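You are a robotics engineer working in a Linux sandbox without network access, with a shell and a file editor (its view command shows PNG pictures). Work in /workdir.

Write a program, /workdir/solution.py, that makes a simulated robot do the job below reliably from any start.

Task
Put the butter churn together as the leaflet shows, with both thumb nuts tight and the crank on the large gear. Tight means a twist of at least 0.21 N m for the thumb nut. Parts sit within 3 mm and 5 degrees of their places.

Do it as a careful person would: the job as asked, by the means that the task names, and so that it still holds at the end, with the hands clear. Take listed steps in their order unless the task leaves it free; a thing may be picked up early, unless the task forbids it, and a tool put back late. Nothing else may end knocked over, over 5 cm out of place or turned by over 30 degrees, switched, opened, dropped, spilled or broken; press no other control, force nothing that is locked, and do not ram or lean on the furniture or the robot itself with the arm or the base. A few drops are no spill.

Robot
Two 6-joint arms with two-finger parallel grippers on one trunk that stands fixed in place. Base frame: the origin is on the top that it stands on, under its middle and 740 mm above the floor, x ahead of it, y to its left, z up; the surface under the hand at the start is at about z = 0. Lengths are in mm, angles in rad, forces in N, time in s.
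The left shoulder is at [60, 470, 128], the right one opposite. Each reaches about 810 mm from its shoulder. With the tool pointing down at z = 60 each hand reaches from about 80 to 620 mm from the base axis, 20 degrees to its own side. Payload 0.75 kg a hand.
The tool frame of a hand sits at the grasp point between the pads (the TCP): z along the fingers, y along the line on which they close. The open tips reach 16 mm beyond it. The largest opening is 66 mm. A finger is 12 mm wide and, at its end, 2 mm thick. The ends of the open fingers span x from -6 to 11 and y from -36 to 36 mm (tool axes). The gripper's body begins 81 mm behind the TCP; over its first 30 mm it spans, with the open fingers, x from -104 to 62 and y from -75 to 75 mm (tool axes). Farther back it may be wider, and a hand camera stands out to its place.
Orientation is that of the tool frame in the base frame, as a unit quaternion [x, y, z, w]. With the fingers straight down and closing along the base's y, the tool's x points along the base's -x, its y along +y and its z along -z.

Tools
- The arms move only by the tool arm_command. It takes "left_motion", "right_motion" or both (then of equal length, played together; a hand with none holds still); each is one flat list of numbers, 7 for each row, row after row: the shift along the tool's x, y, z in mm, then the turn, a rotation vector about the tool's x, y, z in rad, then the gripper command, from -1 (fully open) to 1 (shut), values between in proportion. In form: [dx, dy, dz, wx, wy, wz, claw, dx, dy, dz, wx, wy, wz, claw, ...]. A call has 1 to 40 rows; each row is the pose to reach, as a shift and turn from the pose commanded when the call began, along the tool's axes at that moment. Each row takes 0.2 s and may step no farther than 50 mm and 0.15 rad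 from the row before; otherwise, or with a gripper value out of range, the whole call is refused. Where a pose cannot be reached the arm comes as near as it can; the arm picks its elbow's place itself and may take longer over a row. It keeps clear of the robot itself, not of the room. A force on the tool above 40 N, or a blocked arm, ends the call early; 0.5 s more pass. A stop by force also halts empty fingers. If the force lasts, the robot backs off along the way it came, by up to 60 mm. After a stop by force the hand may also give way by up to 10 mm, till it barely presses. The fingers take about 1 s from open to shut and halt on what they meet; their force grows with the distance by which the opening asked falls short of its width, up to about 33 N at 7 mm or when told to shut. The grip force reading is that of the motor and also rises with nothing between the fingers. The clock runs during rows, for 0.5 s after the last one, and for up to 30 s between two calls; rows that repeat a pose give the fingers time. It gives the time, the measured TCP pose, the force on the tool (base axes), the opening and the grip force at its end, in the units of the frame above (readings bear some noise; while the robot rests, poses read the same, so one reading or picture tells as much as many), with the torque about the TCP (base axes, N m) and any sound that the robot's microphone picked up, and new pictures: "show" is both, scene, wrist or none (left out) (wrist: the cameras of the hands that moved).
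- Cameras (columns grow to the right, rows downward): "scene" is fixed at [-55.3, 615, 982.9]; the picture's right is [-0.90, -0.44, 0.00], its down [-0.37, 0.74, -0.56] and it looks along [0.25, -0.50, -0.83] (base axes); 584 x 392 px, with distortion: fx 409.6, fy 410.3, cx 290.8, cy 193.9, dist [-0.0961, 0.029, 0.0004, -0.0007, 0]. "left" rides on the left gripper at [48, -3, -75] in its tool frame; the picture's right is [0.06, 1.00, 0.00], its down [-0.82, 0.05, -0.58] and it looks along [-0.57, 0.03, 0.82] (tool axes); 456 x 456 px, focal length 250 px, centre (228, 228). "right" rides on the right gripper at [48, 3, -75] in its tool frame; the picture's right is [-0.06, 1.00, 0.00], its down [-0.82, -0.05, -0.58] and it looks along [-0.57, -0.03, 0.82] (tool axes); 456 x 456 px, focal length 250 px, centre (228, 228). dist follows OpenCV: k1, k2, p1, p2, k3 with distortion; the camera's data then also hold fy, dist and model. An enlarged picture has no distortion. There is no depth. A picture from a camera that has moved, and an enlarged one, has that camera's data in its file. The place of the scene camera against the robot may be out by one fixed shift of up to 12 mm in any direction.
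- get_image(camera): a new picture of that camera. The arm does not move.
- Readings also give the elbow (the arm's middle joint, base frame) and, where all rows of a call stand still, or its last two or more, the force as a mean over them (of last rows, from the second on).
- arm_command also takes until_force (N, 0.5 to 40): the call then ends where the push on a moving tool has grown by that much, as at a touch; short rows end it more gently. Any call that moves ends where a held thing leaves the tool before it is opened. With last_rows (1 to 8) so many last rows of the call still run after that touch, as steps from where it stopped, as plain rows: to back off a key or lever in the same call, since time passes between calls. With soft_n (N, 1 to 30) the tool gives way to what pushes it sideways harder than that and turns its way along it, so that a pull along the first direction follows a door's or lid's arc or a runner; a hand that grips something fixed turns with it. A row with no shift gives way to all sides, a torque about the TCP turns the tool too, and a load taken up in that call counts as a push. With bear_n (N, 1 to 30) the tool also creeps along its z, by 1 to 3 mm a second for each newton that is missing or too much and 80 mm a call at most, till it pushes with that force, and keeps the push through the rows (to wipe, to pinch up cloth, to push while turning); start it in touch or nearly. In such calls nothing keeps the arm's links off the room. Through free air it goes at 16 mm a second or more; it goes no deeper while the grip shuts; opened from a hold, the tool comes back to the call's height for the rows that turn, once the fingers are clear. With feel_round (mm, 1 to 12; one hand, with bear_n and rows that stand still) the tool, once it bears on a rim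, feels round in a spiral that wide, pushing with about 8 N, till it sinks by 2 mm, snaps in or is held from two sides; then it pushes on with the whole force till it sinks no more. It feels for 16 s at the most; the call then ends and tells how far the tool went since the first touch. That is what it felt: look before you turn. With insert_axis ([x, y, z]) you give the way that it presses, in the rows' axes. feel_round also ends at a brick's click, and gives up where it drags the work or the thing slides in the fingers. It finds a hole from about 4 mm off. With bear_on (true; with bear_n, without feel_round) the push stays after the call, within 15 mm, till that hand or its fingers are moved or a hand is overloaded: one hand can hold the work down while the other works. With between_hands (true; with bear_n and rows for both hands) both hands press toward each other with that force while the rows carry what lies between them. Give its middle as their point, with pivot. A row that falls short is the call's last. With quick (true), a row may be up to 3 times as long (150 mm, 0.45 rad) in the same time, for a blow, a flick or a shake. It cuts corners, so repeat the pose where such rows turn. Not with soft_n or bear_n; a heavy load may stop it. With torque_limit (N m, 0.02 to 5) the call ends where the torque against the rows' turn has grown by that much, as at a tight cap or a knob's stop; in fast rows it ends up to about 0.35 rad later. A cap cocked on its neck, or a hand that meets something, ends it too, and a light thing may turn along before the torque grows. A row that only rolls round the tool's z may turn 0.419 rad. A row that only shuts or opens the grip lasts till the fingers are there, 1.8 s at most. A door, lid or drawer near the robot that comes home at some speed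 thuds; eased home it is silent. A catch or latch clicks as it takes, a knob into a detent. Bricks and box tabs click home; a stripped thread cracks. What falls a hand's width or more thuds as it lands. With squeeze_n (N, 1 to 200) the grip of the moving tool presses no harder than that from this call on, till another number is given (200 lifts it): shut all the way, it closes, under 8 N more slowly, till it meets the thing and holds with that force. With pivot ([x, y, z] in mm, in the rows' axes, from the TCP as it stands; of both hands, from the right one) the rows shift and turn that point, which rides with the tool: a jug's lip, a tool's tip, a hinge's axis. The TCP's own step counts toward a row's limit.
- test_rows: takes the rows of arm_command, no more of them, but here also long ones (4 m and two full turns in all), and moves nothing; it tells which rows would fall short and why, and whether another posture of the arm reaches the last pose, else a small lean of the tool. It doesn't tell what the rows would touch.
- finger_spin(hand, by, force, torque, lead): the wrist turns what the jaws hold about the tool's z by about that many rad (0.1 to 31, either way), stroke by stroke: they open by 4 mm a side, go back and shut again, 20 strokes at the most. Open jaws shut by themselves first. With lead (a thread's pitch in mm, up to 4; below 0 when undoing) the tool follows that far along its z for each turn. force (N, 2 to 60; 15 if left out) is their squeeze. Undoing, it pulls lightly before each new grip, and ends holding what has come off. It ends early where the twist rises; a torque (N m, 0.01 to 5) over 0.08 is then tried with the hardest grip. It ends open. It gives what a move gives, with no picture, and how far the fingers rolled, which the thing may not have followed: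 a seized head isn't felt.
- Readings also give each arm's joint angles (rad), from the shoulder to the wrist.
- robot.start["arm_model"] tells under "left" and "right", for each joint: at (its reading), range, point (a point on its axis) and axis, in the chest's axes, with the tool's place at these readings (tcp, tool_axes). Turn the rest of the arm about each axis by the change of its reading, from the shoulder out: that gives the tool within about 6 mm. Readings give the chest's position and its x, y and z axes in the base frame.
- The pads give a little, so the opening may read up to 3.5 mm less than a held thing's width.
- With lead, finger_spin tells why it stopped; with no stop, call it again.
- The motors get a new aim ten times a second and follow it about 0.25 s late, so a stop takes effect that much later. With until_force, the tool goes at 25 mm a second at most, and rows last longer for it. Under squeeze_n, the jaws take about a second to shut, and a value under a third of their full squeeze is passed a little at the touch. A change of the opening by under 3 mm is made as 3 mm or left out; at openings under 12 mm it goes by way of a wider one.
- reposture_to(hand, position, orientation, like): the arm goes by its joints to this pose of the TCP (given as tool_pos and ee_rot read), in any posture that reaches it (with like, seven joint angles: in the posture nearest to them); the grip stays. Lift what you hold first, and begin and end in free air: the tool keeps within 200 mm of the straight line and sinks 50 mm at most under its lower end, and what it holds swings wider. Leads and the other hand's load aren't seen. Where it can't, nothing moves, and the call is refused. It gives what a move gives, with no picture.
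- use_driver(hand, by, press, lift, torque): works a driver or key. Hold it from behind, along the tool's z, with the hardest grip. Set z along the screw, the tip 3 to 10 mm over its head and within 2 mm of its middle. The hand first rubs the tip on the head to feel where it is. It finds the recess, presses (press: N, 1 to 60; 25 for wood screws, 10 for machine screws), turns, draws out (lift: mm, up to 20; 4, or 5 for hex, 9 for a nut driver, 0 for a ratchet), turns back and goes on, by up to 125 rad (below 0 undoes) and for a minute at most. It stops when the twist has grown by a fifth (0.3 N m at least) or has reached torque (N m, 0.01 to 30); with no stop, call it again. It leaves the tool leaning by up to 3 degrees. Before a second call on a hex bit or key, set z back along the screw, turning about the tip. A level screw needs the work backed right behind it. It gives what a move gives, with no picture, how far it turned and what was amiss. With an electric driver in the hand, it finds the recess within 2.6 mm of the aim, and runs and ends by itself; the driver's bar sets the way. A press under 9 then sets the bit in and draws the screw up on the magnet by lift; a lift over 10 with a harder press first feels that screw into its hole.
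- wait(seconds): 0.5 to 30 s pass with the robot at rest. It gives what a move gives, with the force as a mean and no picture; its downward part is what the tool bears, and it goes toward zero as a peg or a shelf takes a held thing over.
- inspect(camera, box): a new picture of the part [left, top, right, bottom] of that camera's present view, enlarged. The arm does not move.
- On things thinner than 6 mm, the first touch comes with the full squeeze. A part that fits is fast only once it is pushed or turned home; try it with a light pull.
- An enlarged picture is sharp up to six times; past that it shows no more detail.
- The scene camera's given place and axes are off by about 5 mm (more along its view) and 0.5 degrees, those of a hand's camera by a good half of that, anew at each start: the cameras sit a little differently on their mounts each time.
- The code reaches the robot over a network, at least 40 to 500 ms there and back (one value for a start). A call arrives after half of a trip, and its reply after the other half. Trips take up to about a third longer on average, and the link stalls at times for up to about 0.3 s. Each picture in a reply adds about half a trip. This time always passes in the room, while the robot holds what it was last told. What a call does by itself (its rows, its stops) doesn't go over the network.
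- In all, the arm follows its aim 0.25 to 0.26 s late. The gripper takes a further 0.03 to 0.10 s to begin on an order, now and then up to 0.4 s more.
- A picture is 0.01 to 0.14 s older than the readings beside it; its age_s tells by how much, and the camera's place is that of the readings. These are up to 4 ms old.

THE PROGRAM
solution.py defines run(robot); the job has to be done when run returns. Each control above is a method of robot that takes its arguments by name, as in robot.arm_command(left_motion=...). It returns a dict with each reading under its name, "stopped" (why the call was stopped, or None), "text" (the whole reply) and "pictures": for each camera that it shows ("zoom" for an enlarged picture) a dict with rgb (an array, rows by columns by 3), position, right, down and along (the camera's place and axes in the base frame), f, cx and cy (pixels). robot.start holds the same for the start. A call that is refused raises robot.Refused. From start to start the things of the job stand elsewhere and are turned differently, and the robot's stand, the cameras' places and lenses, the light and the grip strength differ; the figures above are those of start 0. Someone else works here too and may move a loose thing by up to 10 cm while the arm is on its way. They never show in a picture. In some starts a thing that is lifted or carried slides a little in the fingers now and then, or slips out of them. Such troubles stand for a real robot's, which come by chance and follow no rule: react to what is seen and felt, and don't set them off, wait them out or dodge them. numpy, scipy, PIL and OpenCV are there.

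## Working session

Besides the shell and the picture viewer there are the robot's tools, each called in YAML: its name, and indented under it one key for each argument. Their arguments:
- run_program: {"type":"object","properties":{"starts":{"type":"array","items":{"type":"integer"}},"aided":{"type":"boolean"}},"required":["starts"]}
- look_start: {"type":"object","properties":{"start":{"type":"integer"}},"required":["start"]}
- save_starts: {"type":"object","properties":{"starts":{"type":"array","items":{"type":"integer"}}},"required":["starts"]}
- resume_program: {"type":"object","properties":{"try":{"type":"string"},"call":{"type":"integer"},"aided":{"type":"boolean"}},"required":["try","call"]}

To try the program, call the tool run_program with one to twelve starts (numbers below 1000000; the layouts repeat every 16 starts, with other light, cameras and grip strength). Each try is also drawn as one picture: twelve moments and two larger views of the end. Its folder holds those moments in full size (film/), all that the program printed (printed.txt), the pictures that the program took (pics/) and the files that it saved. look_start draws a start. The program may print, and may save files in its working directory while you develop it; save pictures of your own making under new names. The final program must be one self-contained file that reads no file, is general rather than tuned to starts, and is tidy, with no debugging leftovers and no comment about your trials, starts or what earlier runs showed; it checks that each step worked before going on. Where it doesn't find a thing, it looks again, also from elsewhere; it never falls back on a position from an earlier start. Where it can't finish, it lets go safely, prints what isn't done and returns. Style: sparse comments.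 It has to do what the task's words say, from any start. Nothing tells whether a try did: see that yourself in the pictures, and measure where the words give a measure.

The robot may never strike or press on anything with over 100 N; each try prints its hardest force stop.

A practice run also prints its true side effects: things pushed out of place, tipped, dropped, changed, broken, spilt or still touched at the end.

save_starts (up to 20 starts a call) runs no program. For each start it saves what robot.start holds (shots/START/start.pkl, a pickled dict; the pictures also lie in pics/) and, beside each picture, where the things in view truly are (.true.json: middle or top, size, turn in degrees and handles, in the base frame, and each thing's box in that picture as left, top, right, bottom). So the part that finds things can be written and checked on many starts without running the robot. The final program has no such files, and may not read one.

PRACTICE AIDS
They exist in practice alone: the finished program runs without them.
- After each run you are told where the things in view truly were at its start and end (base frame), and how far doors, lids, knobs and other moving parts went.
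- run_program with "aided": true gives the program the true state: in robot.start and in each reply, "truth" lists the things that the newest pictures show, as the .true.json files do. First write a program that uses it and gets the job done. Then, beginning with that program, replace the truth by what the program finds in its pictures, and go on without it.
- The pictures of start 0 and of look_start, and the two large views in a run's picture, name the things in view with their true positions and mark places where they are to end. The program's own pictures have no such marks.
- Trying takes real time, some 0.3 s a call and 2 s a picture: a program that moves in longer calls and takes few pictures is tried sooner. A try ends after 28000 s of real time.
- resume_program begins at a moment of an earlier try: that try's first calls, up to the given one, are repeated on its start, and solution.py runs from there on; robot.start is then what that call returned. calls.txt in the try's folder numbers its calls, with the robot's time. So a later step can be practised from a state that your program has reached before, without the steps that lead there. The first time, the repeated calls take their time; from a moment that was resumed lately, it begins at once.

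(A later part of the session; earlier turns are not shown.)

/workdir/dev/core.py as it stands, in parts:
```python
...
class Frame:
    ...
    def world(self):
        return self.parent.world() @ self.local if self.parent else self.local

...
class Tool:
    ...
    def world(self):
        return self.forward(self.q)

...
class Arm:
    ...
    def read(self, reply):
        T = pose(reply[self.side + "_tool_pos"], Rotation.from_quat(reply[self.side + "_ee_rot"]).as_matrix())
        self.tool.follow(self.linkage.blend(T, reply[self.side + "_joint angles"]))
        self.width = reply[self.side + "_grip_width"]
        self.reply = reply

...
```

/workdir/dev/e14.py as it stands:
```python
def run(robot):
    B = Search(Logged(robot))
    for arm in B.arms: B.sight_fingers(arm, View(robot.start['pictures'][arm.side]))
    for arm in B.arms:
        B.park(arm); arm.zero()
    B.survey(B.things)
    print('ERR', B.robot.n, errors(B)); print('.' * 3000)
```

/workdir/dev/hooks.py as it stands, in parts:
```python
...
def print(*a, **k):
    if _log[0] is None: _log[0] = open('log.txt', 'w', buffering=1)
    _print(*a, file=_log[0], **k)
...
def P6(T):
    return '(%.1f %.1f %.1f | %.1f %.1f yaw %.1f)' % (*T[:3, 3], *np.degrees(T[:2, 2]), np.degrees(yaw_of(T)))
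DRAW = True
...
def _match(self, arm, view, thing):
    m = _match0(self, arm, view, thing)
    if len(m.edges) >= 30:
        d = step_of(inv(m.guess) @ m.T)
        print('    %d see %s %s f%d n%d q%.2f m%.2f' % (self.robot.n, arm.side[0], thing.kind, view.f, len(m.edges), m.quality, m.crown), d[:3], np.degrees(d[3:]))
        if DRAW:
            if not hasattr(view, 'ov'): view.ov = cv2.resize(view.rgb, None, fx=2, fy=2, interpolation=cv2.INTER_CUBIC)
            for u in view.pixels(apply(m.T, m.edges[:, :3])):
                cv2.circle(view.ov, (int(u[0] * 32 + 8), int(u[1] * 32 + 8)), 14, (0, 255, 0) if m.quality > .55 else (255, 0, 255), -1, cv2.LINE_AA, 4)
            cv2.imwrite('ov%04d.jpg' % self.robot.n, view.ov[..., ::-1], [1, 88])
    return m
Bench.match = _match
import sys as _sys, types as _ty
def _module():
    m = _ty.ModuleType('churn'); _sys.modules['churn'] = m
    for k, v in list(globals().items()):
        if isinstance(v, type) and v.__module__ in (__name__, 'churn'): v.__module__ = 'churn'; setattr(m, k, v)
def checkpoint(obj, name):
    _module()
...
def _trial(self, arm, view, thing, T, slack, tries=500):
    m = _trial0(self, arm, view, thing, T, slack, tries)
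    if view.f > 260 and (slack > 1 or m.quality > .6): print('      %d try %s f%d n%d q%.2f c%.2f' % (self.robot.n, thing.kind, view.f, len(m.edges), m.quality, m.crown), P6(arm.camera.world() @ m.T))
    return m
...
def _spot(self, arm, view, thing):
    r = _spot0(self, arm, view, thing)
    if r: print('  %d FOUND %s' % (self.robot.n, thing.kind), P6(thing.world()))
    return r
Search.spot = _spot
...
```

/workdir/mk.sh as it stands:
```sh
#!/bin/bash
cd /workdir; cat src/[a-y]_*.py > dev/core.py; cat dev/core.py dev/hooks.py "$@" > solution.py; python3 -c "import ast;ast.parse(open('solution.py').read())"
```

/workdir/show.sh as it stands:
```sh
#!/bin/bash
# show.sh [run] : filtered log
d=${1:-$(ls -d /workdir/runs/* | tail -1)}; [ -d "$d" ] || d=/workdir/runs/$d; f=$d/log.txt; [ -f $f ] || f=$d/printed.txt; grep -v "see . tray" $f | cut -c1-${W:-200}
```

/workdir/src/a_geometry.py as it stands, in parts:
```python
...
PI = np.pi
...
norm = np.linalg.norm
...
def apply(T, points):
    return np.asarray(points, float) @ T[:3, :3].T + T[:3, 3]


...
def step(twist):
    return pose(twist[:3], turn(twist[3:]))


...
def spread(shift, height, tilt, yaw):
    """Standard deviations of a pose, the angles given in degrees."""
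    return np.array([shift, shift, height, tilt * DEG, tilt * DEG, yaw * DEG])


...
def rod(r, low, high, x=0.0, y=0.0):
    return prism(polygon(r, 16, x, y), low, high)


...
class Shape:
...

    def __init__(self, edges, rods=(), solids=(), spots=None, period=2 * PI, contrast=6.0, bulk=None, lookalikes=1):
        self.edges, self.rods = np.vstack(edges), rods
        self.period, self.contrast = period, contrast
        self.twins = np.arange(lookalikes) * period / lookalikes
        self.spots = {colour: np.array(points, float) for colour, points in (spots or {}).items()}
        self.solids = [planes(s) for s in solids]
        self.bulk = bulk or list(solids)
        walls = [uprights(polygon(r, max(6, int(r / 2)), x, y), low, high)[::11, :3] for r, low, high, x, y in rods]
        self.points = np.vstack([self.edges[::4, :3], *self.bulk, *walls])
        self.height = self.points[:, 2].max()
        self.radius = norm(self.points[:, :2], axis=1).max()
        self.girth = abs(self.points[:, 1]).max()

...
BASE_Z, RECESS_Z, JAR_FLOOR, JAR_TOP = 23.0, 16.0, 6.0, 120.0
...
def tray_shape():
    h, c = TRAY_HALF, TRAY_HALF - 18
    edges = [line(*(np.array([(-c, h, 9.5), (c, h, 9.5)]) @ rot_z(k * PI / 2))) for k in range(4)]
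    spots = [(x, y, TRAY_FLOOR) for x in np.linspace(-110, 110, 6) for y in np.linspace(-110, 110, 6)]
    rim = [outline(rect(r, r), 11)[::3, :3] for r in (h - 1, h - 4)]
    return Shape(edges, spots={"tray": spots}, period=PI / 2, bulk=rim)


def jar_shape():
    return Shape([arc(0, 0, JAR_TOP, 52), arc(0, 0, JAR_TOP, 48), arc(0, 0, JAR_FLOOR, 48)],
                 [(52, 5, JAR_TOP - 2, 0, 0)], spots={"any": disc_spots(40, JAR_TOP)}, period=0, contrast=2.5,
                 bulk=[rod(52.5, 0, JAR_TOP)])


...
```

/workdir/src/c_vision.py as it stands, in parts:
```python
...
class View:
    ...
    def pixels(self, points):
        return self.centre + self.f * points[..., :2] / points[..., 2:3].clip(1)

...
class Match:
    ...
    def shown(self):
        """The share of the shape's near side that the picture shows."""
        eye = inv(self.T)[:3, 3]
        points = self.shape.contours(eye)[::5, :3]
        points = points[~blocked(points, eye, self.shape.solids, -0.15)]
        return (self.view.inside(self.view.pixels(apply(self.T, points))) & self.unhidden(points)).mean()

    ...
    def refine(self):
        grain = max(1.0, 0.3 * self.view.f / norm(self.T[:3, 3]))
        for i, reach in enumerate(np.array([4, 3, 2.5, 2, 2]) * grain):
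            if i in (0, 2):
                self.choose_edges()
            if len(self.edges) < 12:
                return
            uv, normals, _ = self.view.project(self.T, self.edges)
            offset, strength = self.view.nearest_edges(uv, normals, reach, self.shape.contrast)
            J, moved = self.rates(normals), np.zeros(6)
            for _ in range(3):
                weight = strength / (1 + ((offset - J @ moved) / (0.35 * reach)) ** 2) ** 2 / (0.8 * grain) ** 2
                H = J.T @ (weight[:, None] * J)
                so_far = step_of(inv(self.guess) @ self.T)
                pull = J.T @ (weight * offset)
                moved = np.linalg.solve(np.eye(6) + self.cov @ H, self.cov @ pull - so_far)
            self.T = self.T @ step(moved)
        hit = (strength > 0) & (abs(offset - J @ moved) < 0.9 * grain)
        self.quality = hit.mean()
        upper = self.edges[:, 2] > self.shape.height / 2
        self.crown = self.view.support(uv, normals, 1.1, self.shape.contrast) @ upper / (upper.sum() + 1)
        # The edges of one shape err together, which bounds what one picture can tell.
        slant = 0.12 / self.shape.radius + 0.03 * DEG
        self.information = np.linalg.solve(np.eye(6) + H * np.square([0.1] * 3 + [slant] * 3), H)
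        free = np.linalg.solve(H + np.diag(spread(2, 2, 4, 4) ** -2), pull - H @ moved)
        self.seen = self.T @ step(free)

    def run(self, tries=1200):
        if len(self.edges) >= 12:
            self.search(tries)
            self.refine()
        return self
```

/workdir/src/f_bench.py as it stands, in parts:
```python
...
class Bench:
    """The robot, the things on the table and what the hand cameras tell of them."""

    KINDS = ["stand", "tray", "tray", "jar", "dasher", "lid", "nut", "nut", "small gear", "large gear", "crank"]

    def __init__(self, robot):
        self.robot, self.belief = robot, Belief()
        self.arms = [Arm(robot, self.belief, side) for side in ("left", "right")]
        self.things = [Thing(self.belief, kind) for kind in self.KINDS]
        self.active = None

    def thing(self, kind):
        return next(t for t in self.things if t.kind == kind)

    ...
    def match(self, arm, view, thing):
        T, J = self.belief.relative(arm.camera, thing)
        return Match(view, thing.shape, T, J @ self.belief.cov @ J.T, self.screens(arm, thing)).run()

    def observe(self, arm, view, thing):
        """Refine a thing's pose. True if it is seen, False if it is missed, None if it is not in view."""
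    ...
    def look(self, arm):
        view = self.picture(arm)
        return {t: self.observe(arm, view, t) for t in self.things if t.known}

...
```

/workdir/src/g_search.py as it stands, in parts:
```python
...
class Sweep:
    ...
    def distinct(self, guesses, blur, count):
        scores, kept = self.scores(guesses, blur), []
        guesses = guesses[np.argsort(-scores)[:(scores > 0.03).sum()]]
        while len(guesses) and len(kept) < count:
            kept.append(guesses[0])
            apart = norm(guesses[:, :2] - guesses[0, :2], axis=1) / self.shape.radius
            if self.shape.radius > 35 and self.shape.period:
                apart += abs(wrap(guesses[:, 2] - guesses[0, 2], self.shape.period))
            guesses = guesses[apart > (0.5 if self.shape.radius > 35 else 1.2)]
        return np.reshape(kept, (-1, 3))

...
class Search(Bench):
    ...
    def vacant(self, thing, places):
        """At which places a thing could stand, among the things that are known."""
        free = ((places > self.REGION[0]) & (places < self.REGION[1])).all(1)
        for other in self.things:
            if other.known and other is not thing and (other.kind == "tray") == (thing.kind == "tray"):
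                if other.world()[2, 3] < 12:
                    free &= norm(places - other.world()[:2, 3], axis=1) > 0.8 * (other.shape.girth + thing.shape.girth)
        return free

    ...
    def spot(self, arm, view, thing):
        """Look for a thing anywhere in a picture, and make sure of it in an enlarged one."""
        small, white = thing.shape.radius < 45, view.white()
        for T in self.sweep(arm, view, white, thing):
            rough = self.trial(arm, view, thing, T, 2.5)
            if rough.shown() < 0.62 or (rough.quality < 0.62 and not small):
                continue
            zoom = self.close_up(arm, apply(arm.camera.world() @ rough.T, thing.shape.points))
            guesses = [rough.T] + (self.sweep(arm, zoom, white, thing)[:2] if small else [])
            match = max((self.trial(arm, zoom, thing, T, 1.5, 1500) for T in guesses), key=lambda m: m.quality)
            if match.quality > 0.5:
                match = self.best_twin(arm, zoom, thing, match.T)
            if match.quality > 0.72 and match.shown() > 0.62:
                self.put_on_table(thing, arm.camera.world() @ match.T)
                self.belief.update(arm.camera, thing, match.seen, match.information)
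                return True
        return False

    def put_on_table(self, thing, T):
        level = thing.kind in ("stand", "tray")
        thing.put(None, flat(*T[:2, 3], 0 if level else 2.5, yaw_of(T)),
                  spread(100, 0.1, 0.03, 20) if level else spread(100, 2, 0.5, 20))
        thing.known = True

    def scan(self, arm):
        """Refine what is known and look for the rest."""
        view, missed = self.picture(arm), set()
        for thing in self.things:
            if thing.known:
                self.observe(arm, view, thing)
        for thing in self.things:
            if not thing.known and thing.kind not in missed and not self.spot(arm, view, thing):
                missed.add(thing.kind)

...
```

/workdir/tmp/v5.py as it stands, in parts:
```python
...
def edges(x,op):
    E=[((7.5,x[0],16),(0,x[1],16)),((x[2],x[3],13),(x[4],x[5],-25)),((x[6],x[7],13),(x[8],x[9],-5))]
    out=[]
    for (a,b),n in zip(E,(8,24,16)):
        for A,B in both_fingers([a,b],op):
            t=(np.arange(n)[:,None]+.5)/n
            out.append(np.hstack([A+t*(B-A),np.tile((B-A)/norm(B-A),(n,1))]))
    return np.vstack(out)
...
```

```bash
cd /workdir && grep -E "see|FOUND|try large|try small.*q0.[5-9]" runs/021_start17/printed.txt | cut -c1-110 | awk 'NR>3' | head -90
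```

```text
      15 try large gear f1499 n439 q0.69 c0.52 (280.6 -8.0 6.0 | -0.0 -0.7 yaw 90.4)
      15 try large gear f1499 n569 q0.27 c0.28 (279.1 25.6 3.7 | -0.1 -0.8 yaw 94.8)
      15 try large gear f1499 n444 q0.70 c0.52 (280.5 -7.7 6.4 | -0.0 -0.8 yaw 90.3)
      15 try large gear f1499 n455 q0.71 c0.40 (280.4 -7.0 7.3 | 0.5 -1.0 yaw 106.5)
      15 try large gear f1499 n453 q0.63 c0.25 (280.4 -7.1 7.0 | -0.3 -1.7 yaw 123.1)
      15 try large gear f1499 n444 q0.62 c0.15 (280.5 -7.5 6.5 | -0.1 -1.3 yaw 139.5)
      15 try large gear f1499 n438 q0.63 c0.26 (280.4 -7.5 6.6 | 0.1 -1.0 yaw 155.7)
      15 try large gear f1499 n449 q0.69 c0.46 (280.4 -7.4 6.7 | 0.0 -1.1 yaw 172.1)
      15 try large gear f1499 n463 q0.70 c0.39 (280.4 -7.2 6.9 | -0.1 -1.4 yaw -171.5)
      15 try large gear f1499 n449 q0.69 c0.33 (280.5 -7.4 6.7 | 0.1 -1.2 yaw -155.2)
      15 try large gear f1499 n447 q0.68 c0.18 (280.4 -7.2 7.0 | 0.2 -1.3 yaw -138.8)
      15 try large gear f1499 n439 q0.64 c0.21 (280.5 -7.5 6.6 | 0.1 -1.1 yaw -122.5)
      15 try large gear f1499 n447 q0.67 c0.39 (280.4 -7.3 6.8 | -0.3 -1.4 yaw -105.9)
      16 try large gear f1499 n575 q0.27 c0.24 (276.0 22.4 0.1 | 0.1 -0.2 yaw -173.4)
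      16 try large gear f1499 n449 q0.66 c0.46 (280.4 -7.5 6.1 | -0.1 -1.0 yaw 172.2)
      16 try large gear f1499 n549 q0.28 c0.21 (262.7 20.5 0.7 | -0.0 -0.1 yaw 72.1)
      16 try large gear f1499 n448 q0.72 c0.43 (280.3 -7.2 6.4 | 0.1 -1.3 yaw 172.1)
      16 try large gear f1499 n459 q0.71 c0.42 (280.3 -6.9 6.8 | 0.3 -1.3 yaw -171.7)
      16 try large gear f1499 n453 q0.66 c0.32 (280.3 -7.2 6.4 | 0.3 -1.1 yaw -155.3)
      16 try large gear f1499 n444 q0.65 c0.19 (280.3 -6.8 7.0 | 0.2 -1.5 yaw -138.9)
      16 try large gear f1499 n442 q0.63 c0.21 (280.3 -7.4 6.2 | 0.1 -1.0 yaw -122.4)
      16 try large gear f1499 n448 q0.66 c0.38 (280.3 -7.1 6.5 | -0.2 -1.4 yaw -105.9)
      16 try large gear f1499 n450 q0.68 c0.51 (280.4 -7.6 5.9 | -0.6 -0.9 yaw -89.4)
      16 try large gear f1499 n455 q0.68 c0.39 (280.3 -6.9 6.8 | 0.4 -1.3 yaw -73.5)
      16 try large gear f1499 n445 q0.63 c0.24 (280.3 -6.6 7.2 | 0.1 -1.6 yaw -57.0)
      16 try large gear f1499 n445 q0.62 c0.14 (280.3 -7.1 6.5 | -0.0 -1.5 yaw -40.6)
      17 try large gear f1499 n501 q0.22 c0.18 (557.7 147.0 1.7 | 0.4 0.1 yaw 171.9)
      17 try large gear f1499 n561 q0.17 c0.16 (549.3 127.4 -0.0 | -0.5 0.0 yaw 95.5)
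  21 FOUND stand (222.4 282.5 0.0 | -0.0 -0.0 yaw 105.3)
  22 FOUND tray (240.6 626.9 0.0 | 0.0 -0.0 yaw 16.4)
  23 FOUND jar (298.7 579.4 2.0 | -0.0 0.2 yaw 3.9)
  24 FOUND dasher (170.5 668.1 2.5 | 0.2 0.4 yaw 16.7)
  25 FOUND nut (198.8 530.8 3.6 | 0.2 -0.0 yaw 32.6)
      32 try large gear f1499 n565 q0.23 c0.26 (475.2 340.1 1.0 | 0.0 -0.5 yaw -9.4)
    37 see l stand f250 n354 q0.21 m0.02 [10.31 -6.15 -1.46] [-0.16 -0.47 -0.23]
    37 see l tray f250 n48 q0.83 m0.72 [ 9.41 12.02 -6.28] [0.67 0.17 0.43]
    37 see l tray f250 n96 q0.76 m0.64 [1.6  3.95 0.07] [ 0.03  0.12 -0.3 ]
    37 see l jar f250 n162 q0.28 m0.04 [0.52 0.23 0.03] [-0.06  0.06 -0.03]
    37 see l dasher f250 n39 q0.28 m0.00 [-0.15 -0.   -0.09] [-0.   -0.    0.02]
    37 see l nut f250 n36 q0.11 m0.07 [ 0.25 -0.09  0.11] [-0.01 -0.   -0.  ]
  38 FOUND nut (242.6 531.0 0.6 | -0.0 -0.1 yaw -2.9)
      39 try large gear f1461 n557 q0.20 c0.18 (215.5 31.1 -1.2 | 0.0 -0.2 yaw 23.8)
      39 try large gear f1461 n377 q0.62 c0.40 (233.9 -0.5 1.4 | 0.3 0.5 yaw 101.9)
      39 try large gear f1461 n555 q0.20 c0.21 (215.6 35.3 1.8 | 0.1 0.1 yaw 64.8)
      39 try large gear f1461 n380 q0.61 c0.42 (233.9 -0.7 1.1 | 0.4 0.5 yaw 101.9)
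      39 try large gear f1461 n385 q0.60 c0.37 (233.9 0.2 2.5 | 0.1 0.2 yaw 167.4)
      39 try large gear f1461 n387 q0.62 c0.42 (233.9 -0.7 1.2 | 0.4 0.5 yaw -176.3)
      39 try large gear f1461 n397 q0.61 c0.26 (233.9 -0.5 1.5 | 0.4 0.4 yaw -143.6)
      39 try large gear f1461 n390 q0.61 c0.34 (234.0 -0.7 1.2 | 0.3 0.6 yaw -110.8)
      39 try large gear f1461 n389 q0.63 c0.40 (234.0 -0.5 1.6 | 0.1 0.5 yaw -94.5)
    42 see l stand f250 n354 q0.30 m0.09 [-1.55 -1.35 -0.24] [-0.14  0.11  0.2 ]
    42 see l tray f250 n65 q0.32 m0.27 [0.45 5.81 3.45] [0.61 0.1  0.14]
    42 see l jar f250 n242 q0.42 m0.25 [3.8  0.87 1.03] [ 0.1  -0.09  3.38]
      45 try large gear f1499 n570 q0.24 c0.23 (559.6 159.8 5.8 | -0.4 -0.3 yaw 101.3)
      45 try large gear f1499 n566 q0.22 c0.30 (560.4 158.8 1.9 | 0.0 0.4 yaw 76.9)
      46 try large gear f1499 n573 q0.14 c0.16 (486.0 129.1 2.6 | -0.2 -0.0 yaw 82.7)
      46 try large gear f1499 n574 q0.21 c0.18 (499.6 148.8 -3.1 | 0.5 -0.6 yaw 88.9)
      46 try large gear f1499 n565 q0.14 c0.12 (488.4 117.4 0.6 | 0.1 -0.0 yaw 107.9)
      47 try large gear f1499 n553 q0.20 c0.29 (556.1 22.2 -2.1 | 1.0 0.7 yaw 72.2)
      47 try large gear f1499 n564 q0.18 c0.17 (557.6 53.1 0.4 | -0.1 -0.0 yaw 42.0)
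      47 try large gear f1499 n482 q0.26 c0.19 (526.3 74.4 5.3 | -0.0 0.3 yaw 109.4)
    55 see r tray f250 n192 q0.71 m0.67 [ 34.52 -21.1    2.2 ] [-2.48 -0.56  4.64]
    55 see r lid f250 n190 q0.46 m0.11 [ 0.26  1.67 -1.18] [-1.11 -0.09  0.03]
      56 try small gear f1499 n299 q0.55 c0.49 (267.8 -71.2 -0.9 | 0.9 -0.5 yaw -18.7)
      56 try small gear f1499 n303 q0.72 c0.75 (267.7 -71.1 -0.7 | 2.2 -2.2 yaw 89.2)
      56 try small gear f1499 n301 q0.80 c0.75 (267.7 -70.5 -1.5 | 2.6 -3.4 yaw 89.2)
      56 try small gear f1499 n304 q0.62 c0.28 (267.7 -70.9 -0.8 | 2.3 -2.8 yaw 125.1)
      56 try small gear f1499 n303 q0.65 c0.52 (267.7 -70.8 -0.8 | 2.3 -2.9 yaw 161.1)
      56 try small gear f1499 n302 q0.67 c0.50 (267.7 -70.9 -0.7 | 2.4 -2.9 yaw -162.9)
      56 try small gear f1499 n302 q0.63 c0.28 (267.7 -70.7 -1.0 | 2.4 -2.9 yaw -126.8)
  56 FOUND small gear (270.2 -71.8 -0.4 | 1.0 -1.4 yaw 89.2)
      57 try large gear f1499 n560 q0.57 c0.53 (253.7 4.8 6.5 | 1.7 -3.1 yaw 170.8)
      57 try large gear f1499 n562 q0.50 c0.34 (253.7 4.4 7.0 | 1.3 -2.6 yaw 154.3)
      57 try large gear f1499 n560 q0.17 c0.19 (242.9 -28.8 2.5 | -0.5 1.1 yaw 21.2)
      57 try large gear f1499 n565 q0.60 c0.55 (253.7 4.8 6.8 | 1.9 -3.6 yaw 170.8)
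      57 try large gear f1499 n553 q0.64 c0.56 (253.7 4.9 6.7 | 2.0 -3.6 yaw -172.8)
      57 try large gear f1499 n554 q0.66 c0.56 (253.7 4.9 6.7 | 1.7 -3.8 yaw -91.1)
      58 try large gear f1499 n556 q0.14 c0.05 (221.7 26.7 1.2 | 0.9 -0.2 yaw 147.3)
      58 try large gear f1499 n546 q0.60 c0.55 (253.6 4.5 5.4 | 0.6 -2.4 yaw 89.3)
      58 try large gear f1499 n264 q0.28 c0.24 (280.8 -16.2 2.0 | -0.1 0.1 yaw 65.2)
      58 try large gear f1499 n548 q0.66 c0.57 (253.5 4.6 6.4 | 1.7 -3.7 yaw 89.0)
      58 try large gear f1499 n547 q0.63 c0.55 (253.5 4.4 6.7 | 1.8 -3.4 yaw -172.8)
      59 try large gear f1499 n570 q0.16 c0.08 (291.5 24.0 1.2 | -0.5 0.0 yaw 162.8)
      59 try large gear f1499 n556 q0.52 c0.43 (253.3 4.0 6.3 | 1.3 -2.4 yaw 72.5)
      59 try large gear f1499 n444 q0.27 c0.28 (246.3 -26.7 1.0 | 0.0 0.1 yaw 164.0)
      59 try large gear f1499 n548 q0.69 c0.56 (253.2 4.6 5.8 | 1.7 -3.6 yaw 89.0)
      59 try large gear f1499 n563 q0.60 c0.56 (253.2 4.5 6.0 | 1.9 -3.5 yaw 170.8)
      59 try large gear f1499 n554 q0.63 c0.55 (253.2 4.4 6.1 | 2.0 -3.5 yaw -172.8)
    63 see r tray f250 n132 q0.87 m0.76 [ 3.07  2.88 -0.89] [ 0.68 -1.07  1.58]
    63 see r lid f250 n81 q0.32 m0.23 [ 0.34  0.38 -0.51] [-0.18 -0.07  0.01]
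```

```bash
cd /workdir && python3 - <<'EOF'
p='src/c_vision.py'; s=open(p).read()
a=s.index('        # The edges of one shape err together'); b=s.index('    def run(self, tries=1200):')
s=s[:a]+'''        self.seen = self.T @ step(np.linalg.solve(H + np.diag(spread(2, 2, 4, 4) ** -2), pull - H @ moved))
        self.weigh(H / (weight.sum() + 1e-9))

    def weigh(self, H):
        """Edges err together: they count as a dozen readings, and tell the distance poorly."""
        points = apply(self.T, self.edges[:, :3])
        middle = points.mean(0)
        size = norm(middle) / self.view.f
        error = self.shape.error + 0.2 * size
        H = H * 12 * self.quality ** 2 * (size / error) ** 2
        sight = np.r_[middle @ self.T[:3, :3], 0, 0, 0] * 0.6 * error / norm(points.std(0))
        self.information = np.linalg.solve(np.eye(6) + H @ np.outer(sight, sight), H)

'''+s[b:]
open(p,'w').write(s)
p='src/a_geometry.py'; s=open(p).read()
s=s.replace('''period=2 * PI, contrast=6.0, bulk=None, lookalikes=1):''','''period=2 * PI, contrast=6.0, bulk=None,
                 lookalikes=1, error=0.15):''').replace('''self.period, self.contrast = period, contrast''','''self.period, self.contrast, self.error = period, contrast, error''')
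s=s.replace('''period=PI / 2, bulk=rim)''','''period=PI / 2, bulk=rim, error=4.0)''')
s=s.replace('''bulk=[rod(52.5, 0, JAR_TOP)])''','''bulk=[rod(52.5, 0, JAR_TOP)], error=0.4)''')
open(p,'w').write(s)
p='src/f_bench.py'; s=open(p).read()
s=s.replace('''KINDS = ["stand", "tray", "tray", "jar", "dasher", "lid", "nut", "nut", "small gear", "large gear", "crank"]''','''KINDS = ["stand", "lid", "dasher", "jar", "nut", "nut", "small gear", "large gear", "crank", "tray", "tray"]''')
s=s.replace('''for t in self.things if t.known}''','''for t in self.things if t.known and t.kind != "tray"}''')
open(p,'w').write(s)
p='src/g_search.py'; s=open(p).read()
s=s.replace('''            if thing.known:
                self.observe(arm, view, thing)''','''            if thing.known and thing.kind != "tray":
                self.observe(arm, view, thing)''')
s=s.replace('''small, white = thing.shape.radius < 45''','''small, white = thing.shape.radius < 40''')
s=s.replace('''(rough.quality < 0.62 and not small)''','''rough.quality < (0.3 if small else 0.65)''')
s=s.replace('''(scores > 0.03)''','''(scores > 0.06)''')
s=s.replace('''            if match.quality > 0.72 and match.shown() > 0.62:''','''            if match.quality > (0.8 if thing.kind == "tray" else 0.7) and match.shown() > 0.62:''')
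s=s.replace('''spread(100, 2, 0.5, 20))''','''spread(100, 2, 0.8, 20))''')
s=s.replace('''            if other.known and other is not thing and (other.kind == "tray") == (thing.kind == "tray"):
                if other.world()[2, 3] < 12:
                    free &= norm(places - other.world()[:2, 3], axis=1) > 0.8 * (other.shape.girth + thing.shape.girth)''','''            kinds = {other.kind, thing.kind}
            if other.known and other is not thing and ("tray" not in kinds or kinds <= {"tray", "stand"}):
                if other.world()[2, 3] < 12:
                    free &= norm(places - other.world()[:2, 3], axis=1) > 0.8 * (other.shape.girth + thing.shape.girth)''')
open(p,'w').write(s)
p='dev/hooks.py'; s=open(p).read()
s=s.replace('''(slack > 1 or m.quality > .6)''','''(slack > 1 and m.quality > .45)''')
s=s.replace('''    if r: print('  %d FOUND %s' % (self.robot.n, thing.kind), P6(thing.world()))
''','''    if r: print('  %d FOUND %s' % (self.robot.n, thing.kind), P6(thing.world()))
''')
s=s.replace('''    return m
Search.trial = _trial''','''    return m
Search.trial = _trial
_twin0 = Search.best_twin
def _twin(self, arm, view, thing, T):
    m = _twin0(self, arm, view, thing, T)
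    print('      %d twin %s q%.2f c%.2f' % (self.robot.n, thing.kind, m.quality, m.crown), P6(arm.camera.world() @ m.T)); overlay(self, view, m)
    return m
Search.best_twin = _twin''')
s=s.replace('''        if DRAW:
            if not hasattr(view, 'ov'): view.ov = cv2.resize(view.rgb, None, fx=2, fy=2, interpolation=cv2.INTER_CUBIC)
            for u in view.pixels(apply(m.T, m.edges[:, :3])):
                cv2.circle(view.ov, (int(u[0] * 32 + 8), int(u[1] * 32 + 8)), 14, (0, 255, 0) if m.quality > .55 else (255, 0, 255), -1, cv2.LINE_AA, 4)
            cv2.imwrite('ov%04d.jpg' % self.robot.n, view.ov[..., ::-1], [1, 88])
    return m
''','''        overlay(self, view, m)
    return m
def overlay(self, view, m):
    if not hasattr(view, 'ov'): view.ov = cv2.resize(view.rgb, None, fx=2, fy=2, interpolation=cv2.INTER_CUBIC); view.n = self.robot.n
    for u in view.pixels(apply(m.T, m.edges[:, :3])):
        cv2.circle(view.ov, (int(u[0] * 32 + 8), int(u[1] * 32 + 8)), 14, (0, 255, 0) if m.quality > .55 else (255, 0, 255), -1, cv2.LINE_AA, 4)
    cv2.imwrite('ov%04d.jpg' % view.n, view.ov[..., ::-1], [1, 88])
''')
open(p,'w').write(s)
EOF
sed -i "s/; print('.' \* 3000)//" dev/e14.py; ./mk.sh dev/e14.py
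```

```text
(no output)
```

run_program:
  starts: [17,23]
  aided: true

```text
start 17: the program ran to its end; ended at 96 s after 57 calls; force stops 0; side effects: none; picture: runs/022_start17/film.png
truly, at the start (base frame, mm): churn stand middle [262.0, 250.0, 82.0], turned 104.0 degrees; churn jar middle [347.0, 545.0, 64.0], turned 178.0 degrees; churn dasher middle [221.0, 639.0, 77.0], turned -75.0 degrees; churn lid middle [382.0, -124.0, 22.0], turned -91.0 degrees; small gear middle [290.0, -108.0, 14.0], turned -91.0 degrees; large gear middle [274.0, -30.0, 22.0], turned 89.0 degrees; churn crank middle [124.0, -154.0, 22.0], turned 165.0 degrees; thumb nut middle [247.0, 501.0, 12.0], turned -59.0 degrees; thumb nut middle [294.0, -188.0, 12.0], turned 89.0 degrees; grey prep tray middle [320.0, -123.0, 6.0], turned -91.0 degrees; churn leaflet middle [563.0, 230.0, 133.0], turned -90.0 degrees; teal prep tray middle [290.0, 595.0, 6.0], turned -75.0 degrees; napkin middle [276.0, -384.0, 18.0], its own corners [[254.0, -385.0, 1.0], [208.0, -457.0, 1.0], [303.0, -386.0, 1.0], [311.0, -260.0, 3.0]], 23% lying open
truly, at the end (base frame, mm): churn stand middle [262.0, 250.0, 82.0], turned 104.0 degrees; churn jar middle [347.0, 545.0, 64.0], turned 178.0 degrees; churn dasher middle [221.0, 639.0, 77.0], turned -75.0 degrees; churn lid middle [382.0, -124.0, 22.0], turned -91.0 degrees; small gear middle [290.0, -108.0, 14.0], turned -91.0 degrees; large gear middle [274.0, -30.0, 22.0], turned 89.0 degrees; churn crank middle [124.0, -154.0, 22.0], turned 165.0 degrees; thumb nut middle [247.0, 501.0, 12.0], turned -59.0 degrees; thumb nut middle [294.0, -188.0, 12.0], turned 89.0 degrees; napkin middle [276.0, -384.0,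 18.0], its own corners [[254.0, -385.0, 1.0], [208.0, -457.0, 1.0], [303.0, -386.0, 1.0], [311.0, -260.0, 3.0]], 23% lying open; churn leaflet middle [563.0, 230.0, 133.0], turned -90.0 degrees; grey prep tray middle [320.0, -123.0, 6.0], turned -91.0 degrees

start 23: the program ran to its end; ended at 115 s after 63 calls; force stops 0; side effects: none; picture: runs/022_start23/film.png
truly, at the start (base frame, mm): churn stand middle [293.0, 128.0, 82.0], turned 177.0 degrees; churn jar middle [239.0, 362.0, 64.0], turned 170.0 degrees; churn dasher middle [370.0, 382.0, 77.0], turned -45.0 degrees; churn lid middle [382.0, -249.0, 22.0], turned -92.0 degrees; small gear middle [290.0, -231.0, 14.0], turned -92.0 degrees; large gear middle [285.0, -158.0, 22.0], turned 174.0 degrees; churn crank middle [218.0, -200.0, 26.0], turned -104.0 degrees; thumb nut middle [292.0, -311.0, 12.0], turned 88.0 degrees; grey prep tray middle [320.0, -247.0, 6.0], turned -92.0 degrees; churn leaflet middle [563.0, 80.0, 133.0], turned -90.0 degrees; teal prep tray middle [310.0, 423.0, 6.0], turned -97.0 degrees
truly, at the end (base frame, mm): churn stand middle [293.0, 128.0, 82.0], turned 177.0 degrees; churn jar middle [239.0, 362.0, 64.0], turned 170.0 degrees; churn dasher middle [370.0, 382.0, 77.0], turned -45.0 degrees; churn lid middle [382.0, -249.0, 22.0], turned -92.0 degrees; small gear middle [290.0, -231.0, 14.0], turned -92.0 degrees; large gear middle [285.0, -158.0, 22.0], turned 174.0 degrees; churn crank middle [218.0, -200.0, 26.0], turned -104.0 degrees; thumb nut middle [281.0, 485.0, 12.0], turned 60.0 degrees; thumb nut middle [292.0, -311.0, 12.0], turned 88.0 degrees; churn leaflet middle [563.0, 80.0, 133.0], turned -90.0 degrees; napkin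 middle [276.0, -534.0, 18.0], its own corners [[254.0, -535.0, 1.0], [209.0, -607.0, 1.0], [303.0, -536.0, 1.0], [311.0, -410.0, 3.0]], 23% lying open; grey prep tray middle [320.0, -247.0, 6.0], turned -92.0 degrees; teal prep tray middle [310.0, 423.0, 6.0], turned -97.0 degrees
```

```bash
cd /workdir; for s in 17 23; do ./show.sh 022_start$s | grep -E "FOUND|ERR|see|twin" | cut -c1-130; done
```

```text
      10 twin lid q0.98 c0.66 (377.3 -110.5 -13.4 | 1.6 -1.5 yaw -90.5)
  10 FOUND lid (389.0 -121.9 2.6 | 0.1 -0.2 yaw -90.6)
      11 twin large gear q0.70 c0.55 (280.4 -29.4 1.1 | 0.2 0.6 yaw 89.4)
      12 twin large gear q0.70 c0.55 (280.2 -29.3 0.8 | 0.1 0.5 yaw 89.5)
      14 twin tray q0.97 c0.83 (327.2 -119.7 -6.2 | 0.3 1.3 yaw -0.7)
  14 FOUND tray (326.3 -111.3 -0.0 | 0.0 0.0 yaw -0.8)
      18 twin stand q0.97 c0.73 (269.7 251.1 4.7 | -0.4 -0.1 yaw 104.9)
  18 FOUND stand (263.8 249.0 0.0 | -0.0 -0.0 yaw 103.5)
      19 twin dasher q0.90 c0.70 (226.5 637.3 3.8 | 0.3 0.3 yaw 14.6)
  19 FOUND dasher (226.6 637.6 3.0 | 0.3 0.3 yaw 14.6)
      20 twin jar q0.99 c0.69 (351.6 543.5 2.8 | 0.0 0.1 yaw -1.9)
  20 FOUND jar (351.6 543.5 2.6 | 0.0 0.1 yaw -1.9)
      21 twin nut q0.93 c0.89 (251.3 499.7 5.5 | -0.0 -0.4 yaw 0.5)
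  21 FOUND nut (251.1 499.9 3.0 | 0.0 -0.1 yaw 0.5)
      23 twin tray q1.00 c0.77 (295.7 596.8 -6.5 | 0.2 -0.9 yaw 14.3)
  23 FOUND tray (295.7 595.2 -0.0 | 0.0 -0.0 yaw 14.2)
    26 see l stand f250 n285 q0.86 m0.64 [ 1.07 -1.95 -1.28] [-0.15 -0.25  0.02]
    26 see l jar f250 n216 q0.88 m0.59 [ 0.71 -0.09  0.82] [ 0.25 -0.16  0.17]
    26 see l nut f250 n34 q0.94 m0.82 [0.03 0.02 0.47] [ 0.05 -0.03 -0.09]
    29 see l stand f250 n306 q0.98 m0.57 [ 1.12 -1.17  0.13] [-0.03 -0.12  0.1 ]
    29 see l jar f250 n276 q0.93 m0.70 [-0.91 -0.06 -0.64] [-0.04  0.16  0.38]
    35 see r lid f250 n190 q0.95 m0.07 [ -8.73 -23.04  -0.8 ] [-2.2   1.13  2.17]
      36 twin nut q1.00 c0.88 (297.7 -189.9 4.4 | 0.2 0.1 yaw -1.0)
      37 twin nut q0.95 c0.92 (297.6 -189.8 4.5 | 0.3 -1.0 yaw -0.7)
  37 FOUND nut (299.0 -189.8 2.8 | 0.0 -0.3 yaw -0.7)
      38 twin small gear q0.82 c0.74 (295.8 -107.3 -4.3 | 0.1 -0.3 yaw 89.1)
  38 FOUND small gear (294.6 -109.9 1.8 | 0.1 -0.1 yaw 89.1)
      39 twin large gear q0.67 c0.60 (278.7 -31.0 -0.8 | 0.9 -0.6 yaw 89.2)
      40 twin large gear q0.68 c0.58 (278.5 -31.2 -1.0 | 0.9 -0.5 yaw 89.2)
      41 twin large gear q0.67 c0.57 (278.3 -31.6 -1.1 | -0.2 -0.5 yaw 88.9)
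    44 see r lid f250 n127 q0.87 m0.44 [ 0.3  -3.92 -0.38] [-0.45  0.1  -0.01]
      45 twin crank q0.86 c0.65 (126.4 -155.6 -2.6 | 0.1 0.7 yaw 165.3)
  45 FOUND crank (125.4 -155.6 1.3 | 0.2 0.4 yaw 165.1)
    48 see r nut f250 n34 q1.00 m0.85 [ 1.07 -1.7  -0.62] [-0.14 -0.   -0.07]
    48 see r crank f250 n83 q0.93 m0.44 [-0.15  0.59 -0.19] [0.05 0.1  0.05]
    51 see r lid f250 n177 q0.91 m0.00 [ 0.17 -0.3  -0.01] [-0.    0.1   0.03]
    51 see r nut f250 n33 q0.97 m0.88 [ 0.14  0.08 -0.21] [ 0.07 -0.01 -0.04]
    51 see r crank f250 n75 q0.95 m0.44 [-0.13  0.39 -0.22] [-0.05  0.14  0.01]
    56 see l stand f250 n322 q0.98 m0.69 [-0.34  3.47  1.03] [0.47 0.16 0.25]
    56 see l lid f250 n224 q0.92 m0.59 [ 0.26 -0.05  0.43] [-0.05 -0.11  0.01]
    56 see l jar f250 n113 q0.91 m0.54 [-0.63  0.07  0.58] [-0.01  0.04 -0.19]
    56 see l nut f250 n30 q1.00 m0.77 [-0.02  0.01 -0.05] [-0.    0.    0.04]
    56 see l nut f250 n34 q1.00 m0.79 [ 0.03  0.48 -1.07] [-0.    0.03 -0.04]
    56 see l small gear f250 n79 q0.96 m0.62 [-0.27 -0.02  0.33] [-0.03 -0.01 -0.02]
      57 twin large gear q0.74 c0.61 (278.3 -32.0 1.3 | 0.0 0.7 yaw 88.8)
  57 FOUND large gear (278.3 -31.6 2.1 | 0.0 0.5 yaw 88.8)
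ERR 57 stand 5/0 lid 4/-0 dashe 6/0 jar 5/0 nut 5/-0 nut 3/-0 small 4/-0 large 5/-0 crank 4/0 tray 7/-1 tray 6/-0
      10 twin stand q0.94 c0.68 (280.9 123.3 2.4 | 1.8 1.1 yaw 176.9)
  10 FOUND stand (298.6 133.5 0.0 | 0.0 0.0 yaw 177.3)
    16 see l stand f250 n153 q0.97 m0.62 [0.39 2.23 0.42] [ 0.25 -0.02 -0.01]
      17 twin dasher q0.92 c0.53 (375.1 387.8 2.7 | 0.3 -0.1 yaw 45.7)
  17 FOUND dasher (375.1 387.8 2.6 | 0.3 -0.1 yaw 45.7)
      18 twin jar q0.93 c0.66 (244.0 365.5 4.1 | -0.1 0.0 yaw 3.2)
  18 FOUND jar (243.1 365.8 3.2 | -0.1 0.1 yaw 3.2)
      19 twin nut q0.97 c0.83 (283.6 490.0 6.3 | -0.2 -0.5 yaw 0.6)
  19 FOUND nut (283.1 490.5 3.1 | -0.1 -0.2 yaw 0.6)
      23 twin tray q0.84 c0.71 (313.3 428.1 2.1 | -0.2 0.1 yaw 83.5)
  23 FOUND tray (313.6 428.3 0.0 | -0.0 -0.0 yaw 83.6)
    26 see l stand f250 n237 q0.90 m0.68 [-0.54 -0.22 -0.76] [ 0.05 -0.18 -0.03]
    26 see l jar f250 n330 q0.78 m0.63 [-0.06  0.35  0.3 ] [-0.03  0.06 12.1 ]
    26 see l nut f250 n41 q1.00 m0.77 [-0.38  0.14  0.9 ] [ 0.08 -0.02  0.07]
    29 see l stand f250 n266 q0.92 m0.62 [-0.37 -0.1   0.12] [ 0.04  0.1  -0.04]
    29 see l dasher f250 n98 q0.95 m0.40 [-0.17 -0.03  0.08] [-0.09 -0.07  0.01]
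    29 see l jar f250 n196 q0.82 m0.61 [-0.11  0.27 -0.06] [ 0.13  0.11 -4.42]
    34 see r stand f250 n180 q0.88 m0.41 [ 9.85  6.19 -6.63] [ 0.25 -1.41 -1.52]
    34 see r dasher f250 n73 q0.74 m0.38 [-1.32  0.31  2.83] [ 0.06 -0.2   0.18]
      35 twin lid q0.96 c0.07 (383.8 -250.7 7.6 | 0.1 0.3 yaw -92.2)
  35 FOUND lid (385.0 -248.4 3.9 | -0.0 0.0 yaw -92.1)
      37 twin small gear q0.78 c0.70 (293.6 -229.6 -0.5 | -0.3 0.2 yaw 87.8)
  37 FOUND small gear (293.1 -230.1 2.2 | -0.2 0.1 yaw 87.8)
      38 twin large gear q0.62 c0.63 (287.5 -157.5 2.0 | 0.5 -0.2 yaw 173.7)
    41 see r lid f250 n201 q0.90 m0.00 [-2.18  3.95  3.55] [ 0.42  0.48 -0.09]
    41 see r small gear f250 n66 q0.82 m0.68 [0.06 0.05 0.58] [-0.    0.01 -0.05]
      42 twin nut q0.91 c0.90 (298.5 -310.5 9.3 | -0.2 -0.6 yaw 28.2)
  42 FOUND nut (298.5 -310.2 3.5 | -0.0 -0.2 yaw 28.1)
      43 twin crank q0.78 c0.43 (223.4 -198.0 -0.2 | -2.6 0.0 yaw -104.1)
  43 FOUND crank (222.3 -198.6 2.1 | -1.2 0.2 yaw -104.2)
      44 twin tray q0.97 c0.74 (324.9 -244.7 -7.1 | 0.1 0.2 yaw 88.0)
  44 FOUND tray (323.8 -245.7 -0.0 | 0.0 0.0 yaw 88.0)
    47 see r lid f250 n95 q0.93 m0.00 [-2.41  0.27  3.32] [ 0.45  0.08 -0.09]
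    47 see r nut f250 n38 q0.89 m0.74 [-0.05  0.37 -0.61] [ 0.05 -0.06  0.02]
    47 see r small gear f250 n85 q0.93 m0.67 [0.12 0.22 0.2 ] [-0.02 -0.02 -0.07]
    47 see r crank f250 n98 q0.79 m0.74 [0.82 1.17 2.2 ] [-0.11 -0.37  0.1 ]
    50 see r stand f250 n63 q0.84 m0.00 [ 1.86 -0.49  0.  ] [-0.01 -0.03  0.14]
    50 see r lid f250 n193 q0.96 m0.00 [0.09 0.12 0.4 ] [ 0.02 -0.05 -0.03]
    50 see r nut f250 n31 q1.00 m0.74 [ 0.03  0.05 -0.03] [-0.02  0.03 -0.03]
    50 see r small gear f250 n60 q0.87 m0.62 [ 0.04  0.01 -0.  ] [0.03 0.03 0.  ]
    50 see r crank f250 n75 q0.71 m0.69 [-0.17  0.03 -0.23] [-0.08  0.   -0.03]
      51 twin large gear q0.66 c0.62 (287.5 -158.0 2.4 | -0.1 -0.5 yaw 173.7)
    56 see l stand f250 n258 q0.99 m0.55 [-0.74 -1.13  0.7 ] [-0.11  0.12 -0.11]
    56 see l lid f250 n106 q0.92 m0.59 [ 1.77 -2.15  2.07] [ 0.08 -0.04 -0.27]
    56 see l dasher f250 n125 q0.94 m0.48 [-0.47 -0.06 -1.71] [-0.14  0.02  0.05]
    56 see l jar f250 n243 q0.91 m0.60 [-0.24  0.28  0.26] [ 0.18 -0.01  0.61]
    56 see l nut f250 n31 q0.97 m0.64 [-0.   -0.    0.24] [ 0.01  0.02 -0.03]
      57 twin large gear q0.66 c0.53 (288.1 -160.6 1.2 | 0.1 0.7 yaw 173.6)
      58 twin large gear q0.67 c0.52 (288.3 -160.4 1.5 | 0.2 0.8 yaw 173.6)
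    61 see l stand f250 n240 q0.97 m0.70 [-1.09 -0.95  0.97] [-0.02  0.2   0.02]
    61 see l lid f250 n38 q1.00 m0.00 [ 0.03 -0.45  0.15] [-0.01 -0.01 -0.05]
    61 see l dasher f250 n122 q0.89 m0.46 [-0.74  0.26 -0.4 ] [-0.    0.02  0.07]
    61 see l jar f250 n293 q0.88 m0.58 [-0.16 -0.03  0.34] [0.07 0.06 0.27]
    61 see l nut f250 n30 q1.00 m0.75 [-0.06  0.   -0.07] [0.02 0.02 0.05]
    61 see l crank f250 n75 q0.83 m0.55 [-0.2  -0.14 -0.38] [ 0.04  0.   -0.01]
      62 twin large gear q0.68 c0.52 (287.1 -160.1 1.8 | 0.1 0.1 yaw 91.9)
      63 twin large gear q0.70 c0.47 (287.3 -160.3 1.6 | 0.1 0.2 yaw 91.9)
  63 FOUND large gear (287.5 -159.8 2.2 | 0.1 0.1 yaw 91.9)
ERR 63 stand 3/-1 lid 3/-0 dashe 4/-0 jar 4/0 nut 4/-0 nut 3/-0 small 4/-0 large 3/-82 crank 3/-0 tray 5/-0 tray 3/-0
```

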